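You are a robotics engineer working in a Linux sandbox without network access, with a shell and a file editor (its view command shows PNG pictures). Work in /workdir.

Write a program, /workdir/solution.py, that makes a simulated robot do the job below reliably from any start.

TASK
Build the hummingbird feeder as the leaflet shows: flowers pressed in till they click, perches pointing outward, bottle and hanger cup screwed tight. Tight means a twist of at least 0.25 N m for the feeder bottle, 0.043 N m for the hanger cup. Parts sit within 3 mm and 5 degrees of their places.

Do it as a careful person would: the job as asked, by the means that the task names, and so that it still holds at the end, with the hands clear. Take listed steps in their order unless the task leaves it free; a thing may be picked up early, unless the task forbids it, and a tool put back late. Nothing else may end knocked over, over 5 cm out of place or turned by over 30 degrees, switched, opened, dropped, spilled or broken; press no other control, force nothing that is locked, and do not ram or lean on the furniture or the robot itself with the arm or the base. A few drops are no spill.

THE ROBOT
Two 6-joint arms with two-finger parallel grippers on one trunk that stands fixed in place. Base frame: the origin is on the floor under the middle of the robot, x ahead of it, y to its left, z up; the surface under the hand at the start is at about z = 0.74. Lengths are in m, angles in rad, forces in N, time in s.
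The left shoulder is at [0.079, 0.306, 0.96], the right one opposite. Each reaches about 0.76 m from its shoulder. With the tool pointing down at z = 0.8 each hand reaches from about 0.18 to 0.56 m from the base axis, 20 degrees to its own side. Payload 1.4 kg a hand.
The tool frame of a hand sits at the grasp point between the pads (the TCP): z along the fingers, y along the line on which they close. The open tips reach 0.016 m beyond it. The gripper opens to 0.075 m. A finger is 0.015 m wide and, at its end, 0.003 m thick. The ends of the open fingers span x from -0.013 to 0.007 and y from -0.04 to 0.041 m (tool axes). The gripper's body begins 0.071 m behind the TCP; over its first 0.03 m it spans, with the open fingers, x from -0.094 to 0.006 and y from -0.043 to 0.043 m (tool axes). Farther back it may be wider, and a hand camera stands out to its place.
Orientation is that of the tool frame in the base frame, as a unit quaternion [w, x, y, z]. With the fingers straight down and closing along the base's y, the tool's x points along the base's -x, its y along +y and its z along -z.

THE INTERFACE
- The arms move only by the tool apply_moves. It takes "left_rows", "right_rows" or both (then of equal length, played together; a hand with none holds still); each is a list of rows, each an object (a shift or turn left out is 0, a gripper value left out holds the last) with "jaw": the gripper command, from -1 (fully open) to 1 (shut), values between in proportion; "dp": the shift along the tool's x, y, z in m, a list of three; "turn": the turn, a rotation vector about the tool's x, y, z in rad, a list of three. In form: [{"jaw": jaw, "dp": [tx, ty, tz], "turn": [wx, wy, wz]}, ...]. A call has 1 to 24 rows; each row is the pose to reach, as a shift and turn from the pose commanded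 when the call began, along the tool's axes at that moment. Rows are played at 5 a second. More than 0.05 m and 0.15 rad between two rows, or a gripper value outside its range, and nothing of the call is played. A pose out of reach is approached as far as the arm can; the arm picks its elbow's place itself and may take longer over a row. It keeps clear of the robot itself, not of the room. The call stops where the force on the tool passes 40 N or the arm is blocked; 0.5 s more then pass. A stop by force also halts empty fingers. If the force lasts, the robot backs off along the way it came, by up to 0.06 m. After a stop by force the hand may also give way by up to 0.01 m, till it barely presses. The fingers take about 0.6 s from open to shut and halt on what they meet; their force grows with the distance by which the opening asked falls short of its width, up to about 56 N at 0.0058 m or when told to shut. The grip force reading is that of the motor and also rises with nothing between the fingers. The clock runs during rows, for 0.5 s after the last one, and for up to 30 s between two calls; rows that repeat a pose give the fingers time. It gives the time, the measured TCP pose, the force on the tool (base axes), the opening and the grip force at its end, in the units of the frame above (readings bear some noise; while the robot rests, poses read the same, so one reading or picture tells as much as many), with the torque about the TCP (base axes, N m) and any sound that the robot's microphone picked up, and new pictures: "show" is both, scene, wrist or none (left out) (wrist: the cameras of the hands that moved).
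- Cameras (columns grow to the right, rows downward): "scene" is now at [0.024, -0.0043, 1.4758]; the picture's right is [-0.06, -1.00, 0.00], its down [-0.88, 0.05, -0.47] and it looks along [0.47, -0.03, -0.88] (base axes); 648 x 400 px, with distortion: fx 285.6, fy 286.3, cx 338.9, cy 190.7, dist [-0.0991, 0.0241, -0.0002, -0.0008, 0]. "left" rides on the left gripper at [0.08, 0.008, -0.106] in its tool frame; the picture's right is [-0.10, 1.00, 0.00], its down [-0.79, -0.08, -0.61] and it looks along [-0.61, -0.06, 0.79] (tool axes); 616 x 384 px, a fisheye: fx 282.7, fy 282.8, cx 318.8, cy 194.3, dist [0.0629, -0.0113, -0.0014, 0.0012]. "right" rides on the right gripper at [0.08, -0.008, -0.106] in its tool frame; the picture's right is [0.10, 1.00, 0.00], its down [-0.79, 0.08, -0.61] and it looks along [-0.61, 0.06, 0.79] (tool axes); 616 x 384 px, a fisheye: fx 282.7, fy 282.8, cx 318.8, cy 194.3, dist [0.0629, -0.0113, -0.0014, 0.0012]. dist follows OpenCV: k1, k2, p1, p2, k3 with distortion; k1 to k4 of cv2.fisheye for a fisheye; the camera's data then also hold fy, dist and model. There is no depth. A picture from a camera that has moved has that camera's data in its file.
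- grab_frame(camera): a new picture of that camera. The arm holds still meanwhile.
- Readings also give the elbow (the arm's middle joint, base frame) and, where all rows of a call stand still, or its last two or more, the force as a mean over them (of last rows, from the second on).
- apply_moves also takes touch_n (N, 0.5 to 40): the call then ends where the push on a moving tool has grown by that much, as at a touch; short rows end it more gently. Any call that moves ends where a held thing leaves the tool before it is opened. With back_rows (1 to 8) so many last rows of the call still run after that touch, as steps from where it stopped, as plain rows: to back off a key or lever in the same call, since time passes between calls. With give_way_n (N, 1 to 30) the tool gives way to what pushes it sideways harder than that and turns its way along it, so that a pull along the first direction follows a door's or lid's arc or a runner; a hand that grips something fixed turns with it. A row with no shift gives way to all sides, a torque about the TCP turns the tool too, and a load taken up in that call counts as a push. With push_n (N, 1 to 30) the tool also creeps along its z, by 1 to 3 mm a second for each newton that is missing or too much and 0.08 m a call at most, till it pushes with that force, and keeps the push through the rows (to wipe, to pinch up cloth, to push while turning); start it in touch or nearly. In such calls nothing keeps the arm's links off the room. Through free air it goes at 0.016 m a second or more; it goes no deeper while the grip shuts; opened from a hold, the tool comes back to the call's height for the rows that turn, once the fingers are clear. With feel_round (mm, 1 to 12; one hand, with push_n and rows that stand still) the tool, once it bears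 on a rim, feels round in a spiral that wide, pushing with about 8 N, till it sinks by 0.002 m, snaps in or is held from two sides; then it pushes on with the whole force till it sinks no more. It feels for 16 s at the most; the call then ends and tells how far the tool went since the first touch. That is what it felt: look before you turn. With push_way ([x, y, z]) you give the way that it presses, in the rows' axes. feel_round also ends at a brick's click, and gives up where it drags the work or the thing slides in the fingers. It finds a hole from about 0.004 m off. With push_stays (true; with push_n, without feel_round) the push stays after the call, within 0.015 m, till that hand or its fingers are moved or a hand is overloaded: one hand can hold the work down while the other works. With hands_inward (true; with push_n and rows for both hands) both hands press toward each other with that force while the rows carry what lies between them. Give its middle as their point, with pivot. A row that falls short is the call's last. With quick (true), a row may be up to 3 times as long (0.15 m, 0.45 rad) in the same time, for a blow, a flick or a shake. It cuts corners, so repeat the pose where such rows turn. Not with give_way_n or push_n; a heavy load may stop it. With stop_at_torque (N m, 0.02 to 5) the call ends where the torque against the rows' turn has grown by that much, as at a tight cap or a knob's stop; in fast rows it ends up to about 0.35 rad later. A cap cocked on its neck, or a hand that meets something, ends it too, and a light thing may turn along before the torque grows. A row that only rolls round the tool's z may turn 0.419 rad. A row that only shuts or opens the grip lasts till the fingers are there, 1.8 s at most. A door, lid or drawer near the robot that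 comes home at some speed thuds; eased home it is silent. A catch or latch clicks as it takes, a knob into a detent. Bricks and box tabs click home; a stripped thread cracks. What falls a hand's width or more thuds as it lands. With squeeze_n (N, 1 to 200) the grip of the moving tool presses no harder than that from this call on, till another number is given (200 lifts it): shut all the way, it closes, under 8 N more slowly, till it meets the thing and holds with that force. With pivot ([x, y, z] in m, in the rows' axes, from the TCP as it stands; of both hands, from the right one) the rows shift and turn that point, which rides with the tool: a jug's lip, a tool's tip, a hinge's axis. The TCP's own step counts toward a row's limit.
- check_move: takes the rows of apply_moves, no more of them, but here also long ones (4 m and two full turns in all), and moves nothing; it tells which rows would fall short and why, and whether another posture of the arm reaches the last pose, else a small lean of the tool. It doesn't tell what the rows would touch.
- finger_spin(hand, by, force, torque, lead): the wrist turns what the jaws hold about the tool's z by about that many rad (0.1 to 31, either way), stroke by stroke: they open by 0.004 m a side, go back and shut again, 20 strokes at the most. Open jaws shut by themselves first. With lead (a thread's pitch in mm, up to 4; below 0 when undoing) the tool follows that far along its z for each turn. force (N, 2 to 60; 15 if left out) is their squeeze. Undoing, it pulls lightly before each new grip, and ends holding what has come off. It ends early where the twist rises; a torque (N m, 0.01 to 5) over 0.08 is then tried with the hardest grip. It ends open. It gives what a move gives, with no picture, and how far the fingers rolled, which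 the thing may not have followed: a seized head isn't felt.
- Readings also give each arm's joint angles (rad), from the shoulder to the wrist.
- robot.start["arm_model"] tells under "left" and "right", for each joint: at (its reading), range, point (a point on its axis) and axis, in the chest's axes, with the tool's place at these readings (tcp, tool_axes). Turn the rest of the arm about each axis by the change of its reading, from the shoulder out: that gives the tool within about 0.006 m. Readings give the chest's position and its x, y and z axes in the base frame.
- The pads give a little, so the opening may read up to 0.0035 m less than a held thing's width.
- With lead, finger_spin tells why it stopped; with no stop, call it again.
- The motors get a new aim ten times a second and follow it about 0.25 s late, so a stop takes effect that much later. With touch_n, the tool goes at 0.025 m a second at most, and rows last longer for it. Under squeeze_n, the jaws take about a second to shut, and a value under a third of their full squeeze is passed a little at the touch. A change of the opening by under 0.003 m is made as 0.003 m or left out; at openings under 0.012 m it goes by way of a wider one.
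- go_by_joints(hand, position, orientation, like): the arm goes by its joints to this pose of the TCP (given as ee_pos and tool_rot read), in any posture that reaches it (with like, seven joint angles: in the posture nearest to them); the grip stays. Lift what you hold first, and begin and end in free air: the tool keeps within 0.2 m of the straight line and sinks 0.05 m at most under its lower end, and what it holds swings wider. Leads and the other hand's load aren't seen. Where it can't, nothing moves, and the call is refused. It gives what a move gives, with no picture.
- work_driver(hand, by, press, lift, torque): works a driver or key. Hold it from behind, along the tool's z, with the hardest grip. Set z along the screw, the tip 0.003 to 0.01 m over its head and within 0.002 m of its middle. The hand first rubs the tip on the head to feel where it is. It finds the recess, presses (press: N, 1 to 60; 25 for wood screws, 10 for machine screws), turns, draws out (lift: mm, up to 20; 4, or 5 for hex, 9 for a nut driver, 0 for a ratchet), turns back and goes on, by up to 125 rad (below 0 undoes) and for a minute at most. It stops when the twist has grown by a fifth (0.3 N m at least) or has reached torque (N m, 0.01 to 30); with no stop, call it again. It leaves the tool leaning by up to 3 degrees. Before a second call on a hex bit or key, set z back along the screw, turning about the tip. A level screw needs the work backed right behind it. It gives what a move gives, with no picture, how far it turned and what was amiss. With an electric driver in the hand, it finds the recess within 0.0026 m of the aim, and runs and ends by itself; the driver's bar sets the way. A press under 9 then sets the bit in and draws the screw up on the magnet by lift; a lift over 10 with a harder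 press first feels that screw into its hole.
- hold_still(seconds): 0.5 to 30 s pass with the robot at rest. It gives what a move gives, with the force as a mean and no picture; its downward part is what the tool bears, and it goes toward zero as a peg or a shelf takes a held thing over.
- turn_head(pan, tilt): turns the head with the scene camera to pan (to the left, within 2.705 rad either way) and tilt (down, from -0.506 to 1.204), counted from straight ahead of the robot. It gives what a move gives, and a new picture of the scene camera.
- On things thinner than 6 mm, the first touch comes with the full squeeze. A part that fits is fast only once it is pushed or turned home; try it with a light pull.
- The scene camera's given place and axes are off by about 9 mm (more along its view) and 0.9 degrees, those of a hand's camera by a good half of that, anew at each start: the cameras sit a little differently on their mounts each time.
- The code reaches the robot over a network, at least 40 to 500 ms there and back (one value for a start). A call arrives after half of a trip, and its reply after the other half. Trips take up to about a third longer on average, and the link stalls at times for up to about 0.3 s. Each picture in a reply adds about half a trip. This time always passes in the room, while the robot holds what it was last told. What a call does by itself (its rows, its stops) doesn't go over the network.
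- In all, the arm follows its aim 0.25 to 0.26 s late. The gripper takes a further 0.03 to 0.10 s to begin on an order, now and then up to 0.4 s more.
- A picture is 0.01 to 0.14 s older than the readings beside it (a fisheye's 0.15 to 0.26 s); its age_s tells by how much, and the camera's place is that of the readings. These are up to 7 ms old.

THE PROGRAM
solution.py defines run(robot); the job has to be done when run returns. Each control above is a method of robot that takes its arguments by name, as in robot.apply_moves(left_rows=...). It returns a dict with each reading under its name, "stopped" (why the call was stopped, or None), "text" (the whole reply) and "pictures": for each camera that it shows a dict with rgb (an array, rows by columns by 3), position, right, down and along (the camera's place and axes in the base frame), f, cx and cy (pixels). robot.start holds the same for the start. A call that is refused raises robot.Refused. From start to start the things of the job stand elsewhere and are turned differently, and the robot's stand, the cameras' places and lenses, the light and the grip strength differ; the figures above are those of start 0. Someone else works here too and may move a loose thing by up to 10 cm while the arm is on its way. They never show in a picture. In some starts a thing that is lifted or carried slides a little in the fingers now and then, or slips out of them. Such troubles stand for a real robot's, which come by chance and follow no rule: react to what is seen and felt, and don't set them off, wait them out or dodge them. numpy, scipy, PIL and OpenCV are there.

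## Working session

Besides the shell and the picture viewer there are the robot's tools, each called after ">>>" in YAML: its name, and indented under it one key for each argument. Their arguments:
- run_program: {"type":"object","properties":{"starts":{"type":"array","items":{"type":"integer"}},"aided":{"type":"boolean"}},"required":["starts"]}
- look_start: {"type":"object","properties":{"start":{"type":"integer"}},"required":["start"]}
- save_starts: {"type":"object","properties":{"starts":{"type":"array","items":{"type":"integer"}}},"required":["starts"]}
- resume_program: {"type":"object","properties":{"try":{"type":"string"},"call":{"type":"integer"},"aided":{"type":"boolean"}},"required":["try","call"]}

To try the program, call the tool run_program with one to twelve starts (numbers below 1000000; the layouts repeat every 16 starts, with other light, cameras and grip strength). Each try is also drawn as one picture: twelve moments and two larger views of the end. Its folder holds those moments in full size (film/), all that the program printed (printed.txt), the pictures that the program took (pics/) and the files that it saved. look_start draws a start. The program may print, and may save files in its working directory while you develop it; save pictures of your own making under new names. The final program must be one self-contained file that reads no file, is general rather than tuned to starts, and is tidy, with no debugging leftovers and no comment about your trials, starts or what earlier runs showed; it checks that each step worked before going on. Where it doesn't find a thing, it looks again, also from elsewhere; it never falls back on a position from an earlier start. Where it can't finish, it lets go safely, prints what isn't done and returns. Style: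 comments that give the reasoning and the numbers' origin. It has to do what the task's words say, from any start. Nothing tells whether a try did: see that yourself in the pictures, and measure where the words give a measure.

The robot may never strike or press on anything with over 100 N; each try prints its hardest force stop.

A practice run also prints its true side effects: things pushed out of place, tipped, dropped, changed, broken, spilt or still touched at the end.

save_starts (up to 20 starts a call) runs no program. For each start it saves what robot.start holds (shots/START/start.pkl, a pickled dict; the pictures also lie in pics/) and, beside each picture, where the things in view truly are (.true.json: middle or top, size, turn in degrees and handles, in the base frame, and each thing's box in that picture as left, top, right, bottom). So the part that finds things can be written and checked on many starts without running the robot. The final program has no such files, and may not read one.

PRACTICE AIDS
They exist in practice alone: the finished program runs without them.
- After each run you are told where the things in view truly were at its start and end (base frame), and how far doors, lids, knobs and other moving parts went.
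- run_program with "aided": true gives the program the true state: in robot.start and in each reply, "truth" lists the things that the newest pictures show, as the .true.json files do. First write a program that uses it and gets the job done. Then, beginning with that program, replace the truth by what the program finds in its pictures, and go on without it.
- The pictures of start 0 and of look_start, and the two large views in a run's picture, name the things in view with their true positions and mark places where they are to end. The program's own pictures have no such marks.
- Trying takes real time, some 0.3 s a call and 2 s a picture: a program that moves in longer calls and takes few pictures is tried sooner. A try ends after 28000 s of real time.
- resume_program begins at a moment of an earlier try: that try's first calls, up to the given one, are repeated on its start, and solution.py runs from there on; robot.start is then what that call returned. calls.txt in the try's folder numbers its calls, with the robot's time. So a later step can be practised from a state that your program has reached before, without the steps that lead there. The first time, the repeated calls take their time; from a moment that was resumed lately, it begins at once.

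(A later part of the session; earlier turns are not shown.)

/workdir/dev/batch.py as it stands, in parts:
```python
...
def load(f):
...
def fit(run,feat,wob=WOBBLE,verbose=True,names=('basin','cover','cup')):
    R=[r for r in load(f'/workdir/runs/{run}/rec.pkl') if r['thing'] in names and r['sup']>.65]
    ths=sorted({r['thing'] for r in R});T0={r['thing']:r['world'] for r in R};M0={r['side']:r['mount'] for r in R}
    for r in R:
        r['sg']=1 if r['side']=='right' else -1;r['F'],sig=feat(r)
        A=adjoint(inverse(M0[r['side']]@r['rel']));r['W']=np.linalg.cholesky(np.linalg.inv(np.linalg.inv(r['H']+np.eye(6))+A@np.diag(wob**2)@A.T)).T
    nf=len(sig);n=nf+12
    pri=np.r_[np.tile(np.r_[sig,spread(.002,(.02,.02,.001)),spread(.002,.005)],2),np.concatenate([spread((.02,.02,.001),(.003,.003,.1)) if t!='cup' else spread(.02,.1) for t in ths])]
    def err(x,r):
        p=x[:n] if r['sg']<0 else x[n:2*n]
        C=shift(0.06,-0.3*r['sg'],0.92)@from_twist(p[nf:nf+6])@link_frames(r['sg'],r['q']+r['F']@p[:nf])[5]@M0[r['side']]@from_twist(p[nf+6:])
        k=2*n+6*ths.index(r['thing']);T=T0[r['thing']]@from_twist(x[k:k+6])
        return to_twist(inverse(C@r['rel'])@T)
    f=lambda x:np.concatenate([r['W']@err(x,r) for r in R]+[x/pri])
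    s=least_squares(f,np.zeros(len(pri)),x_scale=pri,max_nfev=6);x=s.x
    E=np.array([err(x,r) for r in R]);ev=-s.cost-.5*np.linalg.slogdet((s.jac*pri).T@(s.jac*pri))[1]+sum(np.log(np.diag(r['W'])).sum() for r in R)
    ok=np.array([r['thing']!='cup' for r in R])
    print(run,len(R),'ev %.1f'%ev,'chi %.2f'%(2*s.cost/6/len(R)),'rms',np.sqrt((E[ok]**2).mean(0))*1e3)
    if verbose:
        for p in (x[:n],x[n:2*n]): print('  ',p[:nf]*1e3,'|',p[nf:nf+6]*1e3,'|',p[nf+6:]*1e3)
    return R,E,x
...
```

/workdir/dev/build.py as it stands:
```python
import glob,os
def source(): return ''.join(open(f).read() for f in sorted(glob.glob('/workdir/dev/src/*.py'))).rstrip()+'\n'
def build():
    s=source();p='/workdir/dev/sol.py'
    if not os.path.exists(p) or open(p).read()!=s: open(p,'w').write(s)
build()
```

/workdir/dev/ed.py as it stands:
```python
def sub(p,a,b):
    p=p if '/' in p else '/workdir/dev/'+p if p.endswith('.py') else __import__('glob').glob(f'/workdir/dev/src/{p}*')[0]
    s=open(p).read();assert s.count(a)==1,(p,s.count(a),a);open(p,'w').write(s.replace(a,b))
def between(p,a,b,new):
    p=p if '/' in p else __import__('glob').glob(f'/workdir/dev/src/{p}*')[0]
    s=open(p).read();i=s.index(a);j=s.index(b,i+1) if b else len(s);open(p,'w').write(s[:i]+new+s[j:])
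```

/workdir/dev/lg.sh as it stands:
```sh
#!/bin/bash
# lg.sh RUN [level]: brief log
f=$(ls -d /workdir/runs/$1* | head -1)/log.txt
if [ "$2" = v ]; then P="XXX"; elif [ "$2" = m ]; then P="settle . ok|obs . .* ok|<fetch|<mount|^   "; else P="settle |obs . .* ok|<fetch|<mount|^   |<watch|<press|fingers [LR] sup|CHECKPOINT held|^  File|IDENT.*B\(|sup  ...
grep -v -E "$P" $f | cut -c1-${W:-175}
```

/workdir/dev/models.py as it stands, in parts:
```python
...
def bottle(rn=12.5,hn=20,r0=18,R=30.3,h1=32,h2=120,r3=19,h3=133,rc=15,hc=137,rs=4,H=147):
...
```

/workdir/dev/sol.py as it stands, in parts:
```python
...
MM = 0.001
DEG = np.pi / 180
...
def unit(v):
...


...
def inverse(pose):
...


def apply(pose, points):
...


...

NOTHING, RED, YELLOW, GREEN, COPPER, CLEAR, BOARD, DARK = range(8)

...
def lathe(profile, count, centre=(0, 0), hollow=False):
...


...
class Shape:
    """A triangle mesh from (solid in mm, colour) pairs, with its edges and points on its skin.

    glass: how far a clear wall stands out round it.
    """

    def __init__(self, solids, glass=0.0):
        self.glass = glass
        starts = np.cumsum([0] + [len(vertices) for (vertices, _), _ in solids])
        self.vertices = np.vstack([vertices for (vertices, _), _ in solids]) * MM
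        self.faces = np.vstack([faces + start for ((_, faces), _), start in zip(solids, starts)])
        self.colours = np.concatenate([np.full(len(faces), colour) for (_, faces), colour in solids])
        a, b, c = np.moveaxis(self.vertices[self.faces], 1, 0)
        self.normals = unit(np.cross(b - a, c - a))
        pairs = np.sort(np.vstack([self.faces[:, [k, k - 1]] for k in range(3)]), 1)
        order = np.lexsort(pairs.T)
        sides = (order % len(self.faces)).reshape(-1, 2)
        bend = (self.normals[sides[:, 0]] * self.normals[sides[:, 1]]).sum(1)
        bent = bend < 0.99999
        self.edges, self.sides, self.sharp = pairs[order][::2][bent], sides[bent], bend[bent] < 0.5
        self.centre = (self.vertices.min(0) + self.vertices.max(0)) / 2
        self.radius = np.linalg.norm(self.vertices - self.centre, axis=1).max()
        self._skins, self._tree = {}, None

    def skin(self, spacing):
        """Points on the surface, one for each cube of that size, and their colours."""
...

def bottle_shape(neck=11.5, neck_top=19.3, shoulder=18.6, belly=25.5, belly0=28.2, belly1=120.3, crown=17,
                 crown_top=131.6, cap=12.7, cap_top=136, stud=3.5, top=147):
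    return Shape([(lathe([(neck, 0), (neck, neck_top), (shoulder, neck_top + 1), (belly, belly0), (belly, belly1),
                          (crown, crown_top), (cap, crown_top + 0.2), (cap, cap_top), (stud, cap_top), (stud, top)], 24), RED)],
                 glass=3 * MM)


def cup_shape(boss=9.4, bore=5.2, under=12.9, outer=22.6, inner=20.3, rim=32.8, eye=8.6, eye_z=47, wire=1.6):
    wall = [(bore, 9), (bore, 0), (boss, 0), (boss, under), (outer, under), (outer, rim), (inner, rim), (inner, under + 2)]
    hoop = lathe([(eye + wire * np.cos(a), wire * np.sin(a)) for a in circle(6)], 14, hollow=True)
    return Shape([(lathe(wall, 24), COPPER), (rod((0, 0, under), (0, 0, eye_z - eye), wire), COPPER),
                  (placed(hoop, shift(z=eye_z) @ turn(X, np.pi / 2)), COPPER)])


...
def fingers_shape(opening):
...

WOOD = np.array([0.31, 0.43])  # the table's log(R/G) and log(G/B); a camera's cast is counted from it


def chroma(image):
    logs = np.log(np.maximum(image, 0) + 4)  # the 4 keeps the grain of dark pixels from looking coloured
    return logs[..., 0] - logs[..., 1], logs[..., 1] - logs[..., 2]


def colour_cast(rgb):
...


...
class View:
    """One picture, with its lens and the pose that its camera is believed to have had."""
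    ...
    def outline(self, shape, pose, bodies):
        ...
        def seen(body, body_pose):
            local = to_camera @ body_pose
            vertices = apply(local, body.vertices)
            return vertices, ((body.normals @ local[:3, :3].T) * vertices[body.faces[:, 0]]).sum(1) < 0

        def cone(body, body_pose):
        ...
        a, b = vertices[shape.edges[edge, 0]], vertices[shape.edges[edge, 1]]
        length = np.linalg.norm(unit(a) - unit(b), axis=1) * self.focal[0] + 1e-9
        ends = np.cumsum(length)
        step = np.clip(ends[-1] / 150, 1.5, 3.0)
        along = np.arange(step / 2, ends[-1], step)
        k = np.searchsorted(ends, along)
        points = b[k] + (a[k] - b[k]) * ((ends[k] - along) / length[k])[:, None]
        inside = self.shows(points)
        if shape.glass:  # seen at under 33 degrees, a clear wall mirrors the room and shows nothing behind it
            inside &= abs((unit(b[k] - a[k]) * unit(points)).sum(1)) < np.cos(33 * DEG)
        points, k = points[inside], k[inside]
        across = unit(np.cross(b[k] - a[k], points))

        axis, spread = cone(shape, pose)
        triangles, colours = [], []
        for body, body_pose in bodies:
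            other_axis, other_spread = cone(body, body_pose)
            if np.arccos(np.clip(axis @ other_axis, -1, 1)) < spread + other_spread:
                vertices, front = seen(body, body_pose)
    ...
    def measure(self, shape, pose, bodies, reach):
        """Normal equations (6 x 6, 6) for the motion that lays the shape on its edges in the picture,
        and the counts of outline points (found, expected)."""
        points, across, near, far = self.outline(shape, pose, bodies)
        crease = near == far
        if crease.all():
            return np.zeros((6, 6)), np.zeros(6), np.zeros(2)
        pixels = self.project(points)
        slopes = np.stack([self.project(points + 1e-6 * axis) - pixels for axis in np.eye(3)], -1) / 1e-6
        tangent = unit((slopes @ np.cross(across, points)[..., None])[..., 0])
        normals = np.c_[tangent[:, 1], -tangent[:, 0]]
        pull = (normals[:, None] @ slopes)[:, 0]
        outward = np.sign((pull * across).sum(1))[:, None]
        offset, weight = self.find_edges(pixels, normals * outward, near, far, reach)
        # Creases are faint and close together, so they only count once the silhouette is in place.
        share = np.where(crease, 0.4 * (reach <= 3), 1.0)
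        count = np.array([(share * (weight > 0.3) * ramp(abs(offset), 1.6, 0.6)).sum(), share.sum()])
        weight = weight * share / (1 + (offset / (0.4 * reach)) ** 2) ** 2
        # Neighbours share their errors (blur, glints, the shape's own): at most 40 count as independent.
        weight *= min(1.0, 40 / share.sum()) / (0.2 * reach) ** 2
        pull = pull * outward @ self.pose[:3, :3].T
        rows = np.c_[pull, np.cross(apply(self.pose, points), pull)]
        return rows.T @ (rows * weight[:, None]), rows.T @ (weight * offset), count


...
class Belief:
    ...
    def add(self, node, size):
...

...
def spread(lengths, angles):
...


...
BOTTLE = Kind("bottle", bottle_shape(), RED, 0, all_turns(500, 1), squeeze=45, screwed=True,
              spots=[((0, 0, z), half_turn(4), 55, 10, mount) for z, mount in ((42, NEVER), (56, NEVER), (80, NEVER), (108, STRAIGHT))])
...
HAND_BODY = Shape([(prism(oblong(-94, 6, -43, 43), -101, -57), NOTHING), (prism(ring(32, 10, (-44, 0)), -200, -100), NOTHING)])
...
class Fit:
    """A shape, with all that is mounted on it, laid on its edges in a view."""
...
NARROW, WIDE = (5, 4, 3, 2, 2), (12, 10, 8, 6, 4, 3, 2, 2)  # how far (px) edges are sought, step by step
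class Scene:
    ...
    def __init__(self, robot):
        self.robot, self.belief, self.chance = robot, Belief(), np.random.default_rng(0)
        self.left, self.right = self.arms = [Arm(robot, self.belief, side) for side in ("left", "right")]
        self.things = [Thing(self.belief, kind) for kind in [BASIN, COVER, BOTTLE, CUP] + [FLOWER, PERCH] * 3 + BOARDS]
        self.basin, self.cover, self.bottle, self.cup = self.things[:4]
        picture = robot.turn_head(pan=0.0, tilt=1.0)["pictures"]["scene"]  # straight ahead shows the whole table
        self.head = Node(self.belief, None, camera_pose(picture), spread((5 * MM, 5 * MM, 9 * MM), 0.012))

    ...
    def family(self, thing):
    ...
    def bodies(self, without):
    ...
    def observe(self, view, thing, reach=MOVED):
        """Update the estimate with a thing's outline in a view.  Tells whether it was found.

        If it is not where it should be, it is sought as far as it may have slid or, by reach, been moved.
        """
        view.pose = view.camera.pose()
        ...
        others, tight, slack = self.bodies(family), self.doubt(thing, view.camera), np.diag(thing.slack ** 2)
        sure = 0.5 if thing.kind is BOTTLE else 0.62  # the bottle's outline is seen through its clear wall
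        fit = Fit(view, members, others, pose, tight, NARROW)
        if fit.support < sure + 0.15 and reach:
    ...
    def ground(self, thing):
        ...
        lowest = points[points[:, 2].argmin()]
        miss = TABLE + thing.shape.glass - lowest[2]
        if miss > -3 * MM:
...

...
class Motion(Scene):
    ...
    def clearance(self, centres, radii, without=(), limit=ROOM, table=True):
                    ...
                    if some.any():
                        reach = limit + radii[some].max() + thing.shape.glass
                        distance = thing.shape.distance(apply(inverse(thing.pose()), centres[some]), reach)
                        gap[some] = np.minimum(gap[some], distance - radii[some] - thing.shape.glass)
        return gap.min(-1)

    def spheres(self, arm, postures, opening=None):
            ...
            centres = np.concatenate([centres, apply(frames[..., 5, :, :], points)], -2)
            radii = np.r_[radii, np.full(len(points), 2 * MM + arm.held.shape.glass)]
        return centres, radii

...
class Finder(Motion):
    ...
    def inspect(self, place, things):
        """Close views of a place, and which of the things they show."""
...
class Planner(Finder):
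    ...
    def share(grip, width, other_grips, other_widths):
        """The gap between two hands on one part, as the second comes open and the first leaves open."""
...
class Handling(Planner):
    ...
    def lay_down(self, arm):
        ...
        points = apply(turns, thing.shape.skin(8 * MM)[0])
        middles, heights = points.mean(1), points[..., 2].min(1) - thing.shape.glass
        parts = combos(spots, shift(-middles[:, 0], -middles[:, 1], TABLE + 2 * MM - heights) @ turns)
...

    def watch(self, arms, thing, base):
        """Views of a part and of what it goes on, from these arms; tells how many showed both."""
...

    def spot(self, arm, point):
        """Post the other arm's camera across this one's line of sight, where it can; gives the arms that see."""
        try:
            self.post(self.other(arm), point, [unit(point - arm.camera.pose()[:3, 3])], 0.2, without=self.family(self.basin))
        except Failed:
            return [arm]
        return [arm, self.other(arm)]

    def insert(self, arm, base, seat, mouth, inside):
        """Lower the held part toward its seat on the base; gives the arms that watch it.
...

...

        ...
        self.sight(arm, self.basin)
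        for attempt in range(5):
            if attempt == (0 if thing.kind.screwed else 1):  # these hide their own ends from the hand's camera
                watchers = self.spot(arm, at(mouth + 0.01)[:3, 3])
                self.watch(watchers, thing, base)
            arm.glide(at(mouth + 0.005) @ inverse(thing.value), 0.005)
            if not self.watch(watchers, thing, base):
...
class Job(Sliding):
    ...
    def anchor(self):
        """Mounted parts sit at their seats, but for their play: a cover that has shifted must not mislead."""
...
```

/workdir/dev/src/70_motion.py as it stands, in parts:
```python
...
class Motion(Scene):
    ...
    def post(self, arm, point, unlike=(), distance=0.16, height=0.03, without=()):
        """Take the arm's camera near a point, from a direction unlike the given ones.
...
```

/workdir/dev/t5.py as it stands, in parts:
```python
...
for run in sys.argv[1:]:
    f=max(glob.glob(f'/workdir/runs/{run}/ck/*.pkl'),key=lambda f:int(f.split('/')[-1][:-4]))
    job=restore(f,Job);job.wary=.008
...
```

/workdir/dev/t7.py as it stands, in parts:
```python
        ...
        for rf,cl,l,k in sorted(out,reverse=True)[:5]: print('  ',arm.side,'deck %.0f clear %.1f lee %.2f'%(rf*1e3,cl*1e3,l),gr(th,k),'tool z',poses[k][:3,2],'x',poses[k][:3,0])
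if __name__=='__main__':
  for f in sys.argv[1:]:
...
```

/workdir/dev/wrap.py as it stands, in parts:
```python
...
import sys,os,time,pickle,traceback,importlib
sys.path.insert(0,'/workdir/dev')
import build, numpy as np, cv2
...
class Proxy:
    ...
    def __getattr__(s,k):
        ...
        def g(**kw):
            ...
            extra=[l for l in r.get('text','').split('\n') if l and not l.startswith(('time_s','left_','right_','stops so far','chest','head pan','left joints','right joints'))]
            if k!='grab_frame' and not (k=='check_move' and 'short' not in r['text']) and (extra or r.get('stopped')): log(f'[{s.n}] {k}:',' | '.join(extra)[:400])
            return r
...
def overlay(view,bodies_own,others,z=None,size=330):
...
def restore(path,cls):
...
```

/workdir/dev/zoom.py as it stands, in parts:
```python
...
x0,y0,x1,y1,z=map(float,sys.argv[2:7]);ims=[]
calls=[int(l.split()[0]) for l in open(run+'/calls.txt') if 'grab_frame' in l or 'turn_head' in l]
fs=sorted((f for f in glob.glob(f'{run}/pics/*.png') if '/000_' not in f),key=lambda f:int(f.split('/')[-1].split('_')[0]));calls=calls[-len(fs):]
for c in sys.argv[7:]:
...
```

View /workdir/tmp/a.png

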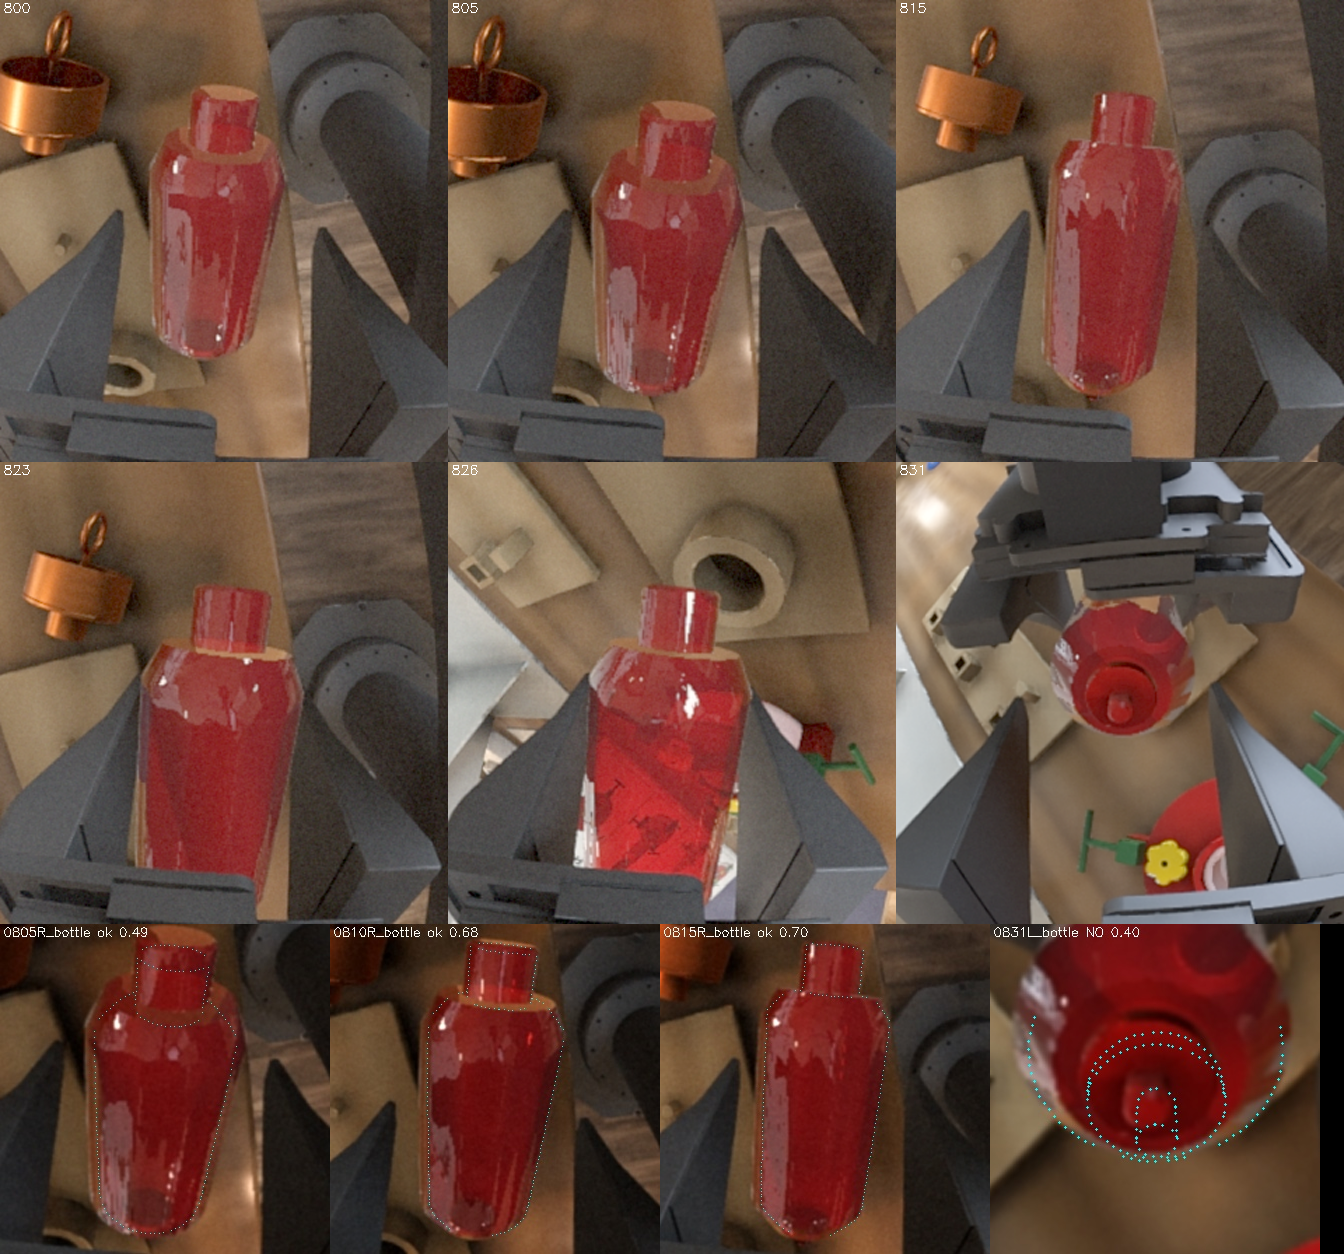

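```bash
cd /workdir; python - <<'E'
import json,glob
for x in json.load(open('shots/11/pics/000_scene.true.json'))['things']:
    if 'bottle' in x['name'] or 'cup' in x['name']: print(x)
E
ls runs/022_start11/pics | head -4; cat runs/022_start11/pics/$(ls runs/022_start11/pics | grep json | tail -1) | tr -d ' \n' | cut -c1-500; echo
python - <<'E'
import sys; sys.path.insert(0,'/workdir/dev')
from ed import *
between('20','def bottle_shape(','def cup_shape(','''def bottle_shape(neck=12.5, neck_top=19.5, shoulder=20, belly=27.7, belly0=29.5, belly1=120, crown=18.5,
                 crown_top=132, cap=13, cap_top=136, stud=3.6, top=147):
    wall = [(neck, 0), (neck, neck_top), (shoulder, neck_top + 0.1), (belly, belly0), (belly, belly1), (crown, crown_top)]
    return Shape([(lathe(wall, 64), TINTED), (lathe([(cap, crown_top + 0.01), (cap, cap_top), (stud, cap_top), (stud, top)], 20), RED)])


''')
sub('20','''    """A triangle mesh from (solid in mm, colour) pairs, with its edges and points on its skin.

    glass: how far a clear wall stands out round it.
    """

    def __init__(self, solids, glass=0.0):
        self.glass = glass
''','''    """A triangle mesh from (solid in mm, colour) pairs, with its edges and points on its skin."""

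    def __init__(self, solids):
''')
sub('20','''        a, b, c = np.moveaxis(self.vertices[self.faces], 1, 0)
        self.normals''','''        self.glossy = self.colours == TINTED
        self.colours[self.glossy] = RED
        a, b, c = np.moveaxis(self.vertices[self.faces], 1, 0)
        self.normals''')
sub('20','NOTHING, RED, YELLOW, GREEN, COPPER, CLEAR, BOARD, DARK = range(8)','NOTHING, RED, YELLOW, GREEN, COPPER, CLEAR, BOARD, DARK, TINTED = range(9)')
sub('20','(belly, belly0), (belly, belly1), (crown, crown_top)]','*((belly, z) for z in np.linspace(belly0, belly1, 5)), (crown, crown_top)]')
sub('30','''            return vertices, ((body.normals @ local[:3, :3].T) * vertices[body.faces[:, 0]]).sum(1) < 0
''','''            square = -((body.normals @ local[:3, :3].T) * unit(vertices[body.faces].mean(1))).sum(1)
            return vertices, square > GRAZING * body.glossy
''')
sub('30','''        if shape.glass:  # seen at under 33 degrees, a clear wall mirrors the room and shows nothing behind it
            inside &= abs((unit(b[k] - a[k]) * unit(points)).sum(1)) < np.cos(33 * DEG)
''','''        # Where it is seen nearly end on, it is too uncertain where a tinted wall begins to mirror.
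        inside &= ~shape.glossy[shape.sides[edge[k], 0]] | (abs((unit(b[k] - a[k]) * unit(points)).sum(1)) < 0.8)
''')
sub('30','''def chroma(image):''','''GRAZING = 0.39  # seen more flatly than this (a sine), the bottle's tinted wall mirrors the room and is not red


def chroma(image):''')
sub('30','''a camera's cast is counted from it


GRAZING''','''a camera's cast is counted from it
GRAZING''')
sub('60','TABLE + thing.shape.glass - lowest[2]','TABLE - lowest[2]')
sub('70','limit + radii[some].max() + thing.shape.glass','limit + radii[some].max()')
sub('70','distance - radii[some] - thing.shape.glass','distance - radii[some]')
sub('70','2 * MM + arm.held.shape.glass','2 * MM')
sub('85','points[..., 2].min(1) - thing.shape.glass','points[..., 2].min(1)')
E
cat > dev/bfit.py <<'E'
import sys;sys.path.insert(0,'/workdir/dev')
from wrap import *
import wrap,glob,json
class Cam:
    def pose(s): return np.eye(4)
def picture(run,n):
    calls=[int(l.split()[0]) for l in open(run+'/calls.txt') if 'grab_frame' in l or 'turn_head' in l]
    fs=sorted((f for f in glob.glob(f'{run}/pics/*.png') if '/000_' not in f),key=lambda f:int(f.split('/')[-1].split('_')[0]));calls=calls[-len(fs):]
    f=[f for c,f in zip(calls,fs) if c<=n][-1];d=json.load(open(f[:-4]+'.json'));d['rgb']=cv2.imread(f)[:,:,::-1]
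    return View(d,Cam(),colour_cast(d['rgb']))
def records(name,runs):
    out=[]
    for run in runs:
        run=f'/workdir/runs/{run}';f=open(run+'/rec.pkl','rb');seen=set()
        while 1:
            try: r=pickle.load(f)
            except EOFError: break
            if r['thing']==name and r['n'] not in seen:
                seen.add(r['n']);out.append((run[14:17]+'_%d'%r['n'],picture(run,r['n']),r['rel'],[(fingers_shape(r['width']),inverse(r['mount'])),(HAND_BODY,inverse(r['mount']))]))
    return out
def fitall(D,shape,reaches=WIDE[2:],sd=spread(.004,.06)):
    return [Fit(v,[(shape,np.eye(4))],o,p,np.diag(sd**2),reaches) for _,v,p,o in D]
def sheet(D,shape,fits):
    ims=[]
    for (n,v,p,o),f in zip(D,fits):
        im=overlay(v,[(shape,f.pose)],o);cv2.putText(im,f'{n} {f.support:.2f}',(3,12),0,.45,(255,255,255),1);ims.append(im)
    while len(ims)%4: ims.append(ims[0]*0)
    cv2.imwrite('/workdir/tmp/a.png',np.vstack([np.hstack(ims[i:i+4]) for i in range(0,len(ims),4)]))
if __name__=='__main__':
    D=records('bottle',[r.split('/')[-1] for r in sorted(glob.glob('/workdir/runs/0[12][1-9]_*')+glob.glob('/workdir/runs/020_*')) if os.path.exists(r+'/rec.pkl')])
    job=restore('/workdir/runs/022_start11/ck/831.pkl',Job);c=inverse(job.left.camera.pose())
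    D.append(('831',picture('/workdir/runs/022_start11',831),c@job.bottle.pose(),[(s,c@p) for s,p in job.bodies([job.bottle])[-4:]]))
    F=fitall(D,BOTTLE.shape,WIDE);print([(d[0],round(f.support,2)) for d,f in zip(D,F)])
    D=[(n,v,f.pose,o) for (n,v,p,o),f in zip(D,F)];pickle.dump(D,open('/workdir/tmp/bottle_views.pkl','wb'))
E
cd tmp/m; time OMP_NUM_THREADS=1 python /workdir/dev/bfit.py 2>&1 | sed 's/np.float64//g'
```

```text
{'name': 'feeder bottle', 'centre': [0.252, -0.2, 0.768], 'size': [0.056, 0.056, 0.147], 'yaw': -107.0, 'tilt': 90, 'foot_top_z': [0.74, 0.796], 'box': [376, 235, 436, 264]}
{'name': 'hanger cup', 'centre': [0.296, -0.292, 0.763], 'size': [0.046, 0.046, 0.059], 'yaw': -121.0, 'tilt': 90, 'foot_top_z': [0.74, 0.786], 'box': [424, 219, 446, 239]}
{'name': 'bottle rack', 'centre': [0.33, -0.16, 0.755], 'size': [0.19, 0.09, 0.03], 'yaw': -90.0, 'tilt': 0, 'foot_top_z': [0.74, 0.77], 'box': [346, 208, 421, 247]}
859_right.json
859_right.png
863_right.json
863_right.png
{"position":[0.3414,0.0288,1.0111],"right":[-0.6945,0.5623,-0.449],"down":[0.6879,0.7019,-0.1849],"along":[0.2111,-0.4373,-0.8742],"f":282.7,"cx":318.8,"cy":194.3,"fy":282.8,"dist":[0.0629,-0.0113,-0.0014,0.0012],"model":"fisheye","age_s":0.238}

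[('013_47', (0.34)), ('013_49', (0.5)), ('013_86', (0.7)), ('013_107', (0.61)), ('013_49', (0.77)), ('013_51', (0.61)), ('013_53', (0.76)), ('013_103', (0.51)), ('013_105', (0.62)), ('013_110', (0.44)), ('014_48', (0.72)), ('014_52', (0.61)), ('014_87', (0.69)), ('014_105', (0.69)), ('014_107', (0.65)), ('020_718', (0.63)), ('020_722', (0.61)), ('020_728', (0.46)), ('020_732', (0.49)), ('020_737', (0.63)), ('021_800', (0.65)), ('021_803', (0.76)), ('021_812', (0.69)), ('021_817', (0.6)), ('021_822', (0.38)), ('021_824', (0.44)), ('021_831', (0.39)), ('021_837', (0.33)), ('022_800', (0.48)), ('022_805', (0.43)), ('022_810', (0.6)), ('022_815', (0.58)), ('022_818', (0.73)), ('022_823', (0.67)), ('022_826', (0.68)), ('831', (0.63))]
real	0m8.648s
user	0m7.969s
sys	0m0.434s
```

```bash
cd /workdir; cat > dev/bfit2.py <<'E'
from bfit import *
import inspect
D=pickle.load(open('/workdir/tmp/bottle_views.pkl','rb'))
D=[d for d in D if np.linalg.norm(apply(d[2],BOTTLE.shape.centre))<.27];print(len(D))
par={k:v.default for k,v in inspect.signature(bottle_shape).parameters.items()};par['G']=sol.GRAZING*20
def score(p):
    sol.GRAZING=p['G']/20;sh=bottle_shape(**{k:v for k,v in p.items() if k!='G'});F=fitall(D,sh,(4,3,2,2));return np.mean([f.support for f in F]),F,sh
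best,F,sh=score(par);print(best)
for step in (1.5,1,.5):
    for k in par:
        if k in('top',): continue
        for s in (step,-step):
            moved=False
            while 1:
                p=dict(par);p[k]+=s*(.5 if k in('neck','belly','stud','cap') else 1)
                sc,f,s2=score(p)
                if sc<=best+.001: break
                best,F,sh,par,moved=sc,f,s2,p,True
            if moved: break
    sol.GRAZING=par['G']/20;F=fitall(D,sh,WIDE[2:]);D=[(n,v,f.pose,o) for (n,v,p,o),f in zip(D,F)];best,F,sh=score(par)
    print(round(best,3),par,flush=True)
print([(d[0],round(float(f.support),2)) for d,f in zip(D,F)])
o=np.argsort([f.support for f in F]);o=list(o[:8])+list(o[-4:]);sheet([D[i] for i in o],sh,[F[i] for i in o])
E
cd tmp/m; time OMP_NUM_THREADS=1 python /workdir/dev/bfit2.py 2>&1
```

```text
34
0.5797837861349663
0.614 {'neck': 12.5, 'neck_top': 19.5, 'shoulder': 23.0, 'belly': 27.7, 'belly0': 29.5, 'belly1': 118.5, 'crown': 18.5, 'crown_top': 132, 'cap': 12.25, 'cap_top': 136, 'stud': 3.6, 'top': 147, 'G': 7.800000000000001}
0.609 {'neck': 13.0, 'neck_top': 19.5, 'shoulder': 23.0, 'belly': 27.7, 'belly0': 29.5, 'belly1': 117.5, 'crown': 18.5, 'crown_top': 132, 'cap': 12.25, 'cap_top': 136, 'stud': 3.6, 'top': 147, 'G': 7.800000000000001}
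0.617 {'neck': 12.75, 'neck_top': 19.0, 'shoulder': 23.0, 'belly': 27.7, 'belly0': 29.0, 'belly1': 117.0, 'crown': 18.5, 'crown_top': 132, 'cap': 12.25, 'cap_top': 136, 'stud': 3.6, 'top': 147, 'G': 7.800000000000001}
[('013_47', 0.33), ('013_86', 0.8), ('013_107', 0.55), ('013_49', 0.7), ('013_51', 0.66), ('013_53', 0.7), ('013_105', 0.8), ('013_110', 0.71), ('014_48', 0.63), ('014_52', 0.81), ('014_87', 0.73), ('014_105', 0.65), ('014_107', 0.73), ('020_718', 0.65), ('020_722', 0.62), ('020_728', 0.4), ('020_732', 0.45), ('020_737', 0.67), ('021_800', 0.65), ('021_803', 0.69), ('021_812', 0.64), ('021_817', 0.62), ('021_822', 0.46), ('021_824', 0.44), ('021_831', 0.4), ('021_837', 0.4), ('022_800', 0.56), ('022_805', 0.57), ('022_810', 0.55), ('022_815', 0.65), ('022_818', 0.71), ('022_823', 0.7), ('022_826', 0.6), ('831', 0.76)]
real	0m48.576s
user	0m48.211s
sys	0m0.165s
```

View /workdir/tmp/a.png

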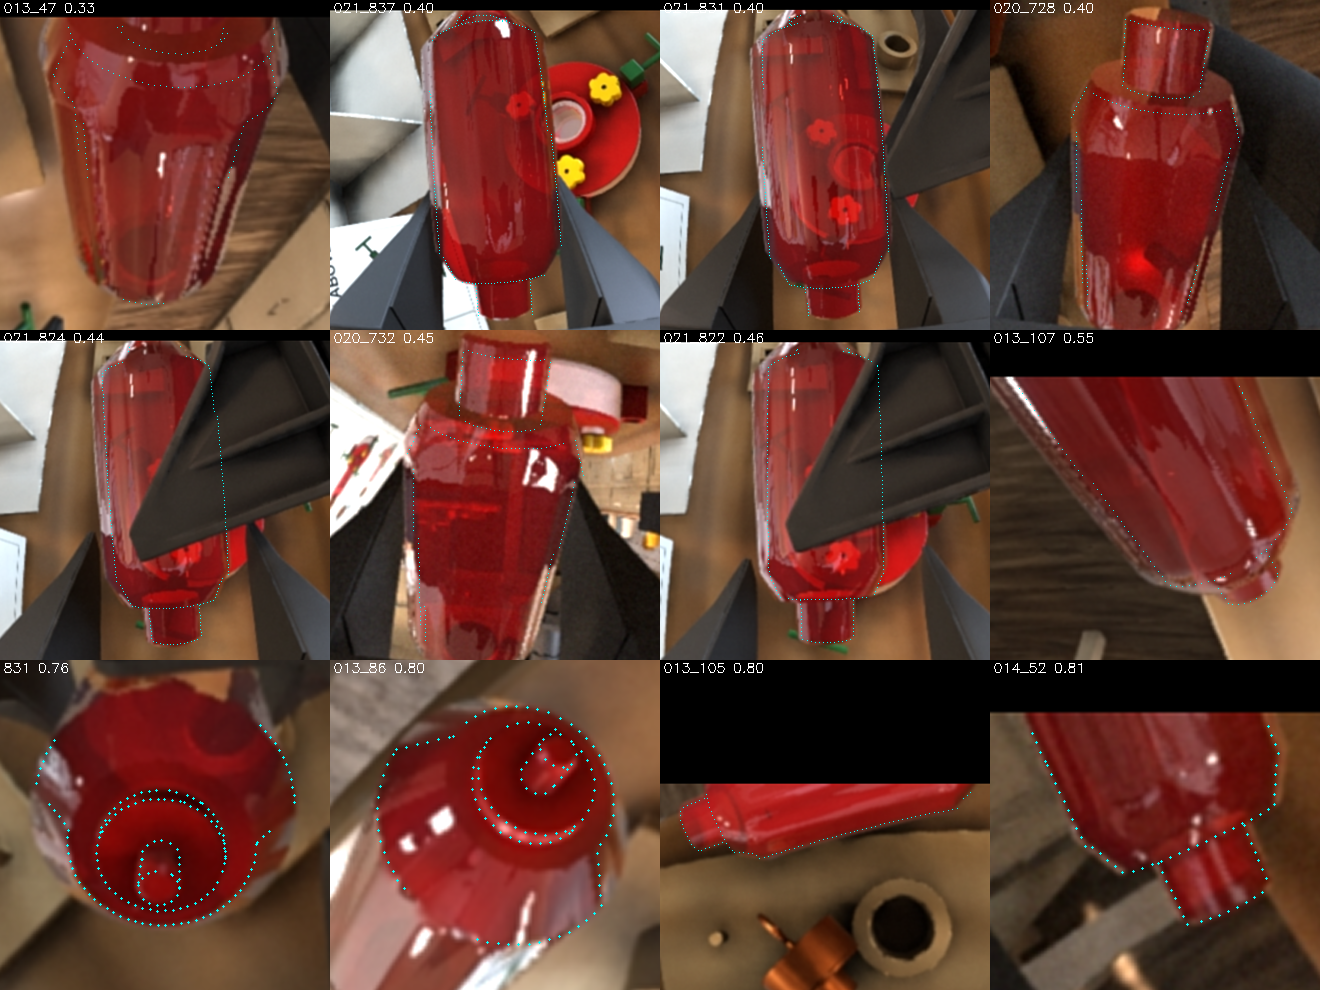

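```bash
cd /workdir; python - <<'E'
import sys; sys.path.insert(0,'/workdir/dev')
from ed import *
sub('20','''neck=12.5, neck_top=19.5, shoulder=20, belly=27.7, belly0=29.5, belly1=120, crown=18.5,
                 crown_top=132, cap=13,''','''neck=12.6, neck_top=19.3, shoulder=22.5, belly=27.7, belly0=29, belly1=117.5, crown=18.5,
                 crown_top=132, cap=12.3,''')
sub('60',"# the bottle's outline is seen through its clear wall","# reflections break up the bottle's outline")
sub('30','''        weight *= min(1.0, 40 / share.sum()) / (0.2 * reach) ** 2
''','''        weight *= min(1.0, (15 if shape.glossy.any() else 40) / share.sum()) / (0.2 * reach) ** 2
''')
sub('30','''at most 40 count as independent.''','''only so many count as independent.''')
sub('85','''    def spot(self, arm, point):
        """Post the other arm's camera across this one's line of sight, where it can; gives the arms that see."""
        try:
            self.post(self.other(arm), point, [unit(point - arm.camera.pose()[:3, 3])], 0.2, without=self.family(self.basin))
        except Failed:
            return [arm]
        return [arm, self.other(arm)]
''','''    def spot(self, arm, point, ways):
        """Post the other arm's camera across these lines of sight, where it can, and add its own to them.

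        Gives the arms that see.
        """
        other = self.other(arm)
        try:
            self.post(other, point, ways, 0.2, without=self.family(self.basin))
        except Failed:
            return [arm]
        ways.append(unit(point - other.camera.pose()[:3, 3]))
        return [arm, other]
''')
sub('85','''        for attempt in range(5):
            if attempt == (0 if thing.kind.screwed else 1):  # these hide their own ends from the hand's camera
                watchers = self.spot(arm, at(mouth + 0.01)[:3, 3])
                self.watch(watchers, thing, base)
''','''        ways = [unit(at(mouth)[:3, 3] - arm.camera.pose()[:3, 3])]
        for attempt in range(5):
            # The bottle and the cup hide their ends from their own hand's camera; else it is enough, as a rule.
            for _ in range((attempt > 0) + 2 * (attempt == 0 and thing.kind.screwed)):
                watchers = self.spot(arm, at(mouth + 0.01)[:3, 3], ways)
                self.watch(watchers, thing, base)
''')
E
grep -n "def post" -A22 dev/src/70_motion.py | head -5
```

```text
113:    def post(self, arm, point, unlike=(), distance=0.16, height=0.03, without=()):
114-        """Take the arm's camera near a point, from a direction unlike the given ones.
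115-
116-        height: the hand stays that far above the table, for things not yet known.
117-        """
```

>>> resume_program:
  try: "021_start11"
  call: 796

```text
start 11: the program ran to its end; ended at 1556 s after 23 calls; force stops 0; side effects: hb bottle is still touched; picture: runs/023_start11/film.png
truly, at the start (base frame, m): feeder basin middle [0.425, 0.039, 0.76], turned -79.0 degrees; feeder cover middle [0.338, 0.229, 0.749], turned 70.0 degrees; feeder perch middle [0.464, -0.422, 0.747], turned -174.0 degrees; feeder perch middle [0.42, -0.168, 0.765], turned 72.0 degrees; feeder perch middle [0.231, -0.102, 0.747], turned 139.0 degrees; feeder flower middle [0.365, 0.338, 0.752], turned 27.0 degrees; feeder flower middle [0.307, 0.109, 0.752], turned 20.0 degrees; feeder flower middle [0.276, 0.053, 0.752], turned 66.0 degrees; feeder bottle middle [0.252, -0.2, 0.768], turned -107.0 degrees; hanger cup middle [0.296, -0.292, 0.763], turned -121.0 degrees; bottle rack middle [0.33, -0.16, 0.755], turned -90.0 degrees; perch board middle [0.454, -0.233, 0.755], turned -89.0 degrees; water filter leaflet middle [0.631, -0.19, 0.873], turned 90.0 degrees; flower board middle [0.46, 0.29, 0.752], turned -90.0 degrees; feeder leaflet middle [0.638, 0.257, 0.873], turned -90.0 degrees
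truly, at the end (base frame, m): feeder basin middle [0.385, 0.038, 0.76], turned -78.0 degrees; feeder cover middle [0.394, 0.039, 0.775], turned 41.0 degrees; feeder perch middle [0.447, -0.021, 0.761], turned -48.0 degrees; feeder perch middle [0.419, 0.116, 0.761], turned 72.0 degrees; feeder perch middle [0.315, 0.023, 0.761], turned -169.0 degrees; feeder flower middle [0.406, 0.077, 0.772], turned 162.0 degrees; feeder flower middle [0.355, 0.031, 0.772], turned 42.0 degrees; feeder flower middle [0.42, 0.009, 0.772], turned -107.0 degrees; feeder bottle middle [0.426, -0.08, 0.845], turned -94.0 degrees; hanger cup middle [0.296, -0.292, 0.763], turned -121.0 degrees; bottle rack middle [0.33, -0.16, 0.755], turned -90.0 degrees; perch board middle [0.454, -0.233, 0.755], turned -89.0 degrees; water filter leaflet middle [0.631, -0.19, 0.873], turned 90.0 degrees; flower board middle [0.46, 0.29, 0.752], turned -90.0 degrees; feeder leaflet middle [0.638, 0.257, 0.873], turned -90.0 degrees; filter base middle [0.815, 0.03, 0.765], turned 90.0 degrees
EXC
```

```bash
cd /workdir; dev/lg.sh 023 v | grep -v -E "settle . ok|^  |obs . basin ok" | tail -50
```

```text
[796] >grasp right bottle (213.8 -271.4 30.2 | yaw -107.1 tilt 89.4) k27 w55 at [ 4.8  0.  42. ] z [-1.  0. -0.] open 71 tilt 1 c 0.0
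[800] obs R bottle ok sup 0.44 0.57 0.60 0.13 0.07 n 163 rel [-2.6 0.3 -1.0 mm -0.1 -0.1 -0.1 deg] own 0.9 0.3s
[803] obs R bottle ok sup 0.49 0.55 0.60 0.06 0.05 n 146 rel [0.4 0.7 -1.1 mm 0.0 -0.1 -0.0 deg] own 0.2 0.4s
[809] obs R bottle ok sup 0.38 0.42 0.43 0.27 0.42 0.14 0.30 0.28 0.39 0.41 0.28 0.36 n 139 rel [0.7 -0.1 -0.2 mm 0.4 1.9 -0.0 deg] own 0.7 1.0s
[809] CHECKPOINT held0 t=1535 cpu=10
[809] <take width 55.3 grip off [0.4 0.6 -1.4 mm -0.2 -1.8 -0.3 deg]
[809] >hand_over right k604 w55 at [  0.   -0.  112.8] z [-0.  0. -1.] at (423.3 -96.3 101.7 | yaw -83.7 tilt 118.1)
[812] obs R bottle ok sup 0.46 0.43 0.41 0.33 0.49 0.14 0.33 0.44 0.43 0.44 0.29 0.47 n 129 rel [0.4 -0.0 -0.1 mm 0.0 -0.3 -0.0 deg] own 0.4 0.9s
[817] obs L bottle ok sup 0.20 0.63 0.49 0.57 0.64 0.10 0.12 0.60 0.48 0.55 0.14 0.11 n 137 rel [-1.2 0.7 0.8 mm -0.4 -2.0 -0.1 deg] own 0.7 0.6s
[819] obs L bottle ok sup 0.27 0.55 0.57 0.52 0.57 0.08 0.03 0.55 0.67 n 151 rel [3.1 -5.1 -0.5 mm -1.6 -0.7 -7.9 deg] own 5.9 0.5s
[819] FAILED the bottle is not where it was
Traceback (most recent call last):
sol.Changed: the bottle is not where it was
```

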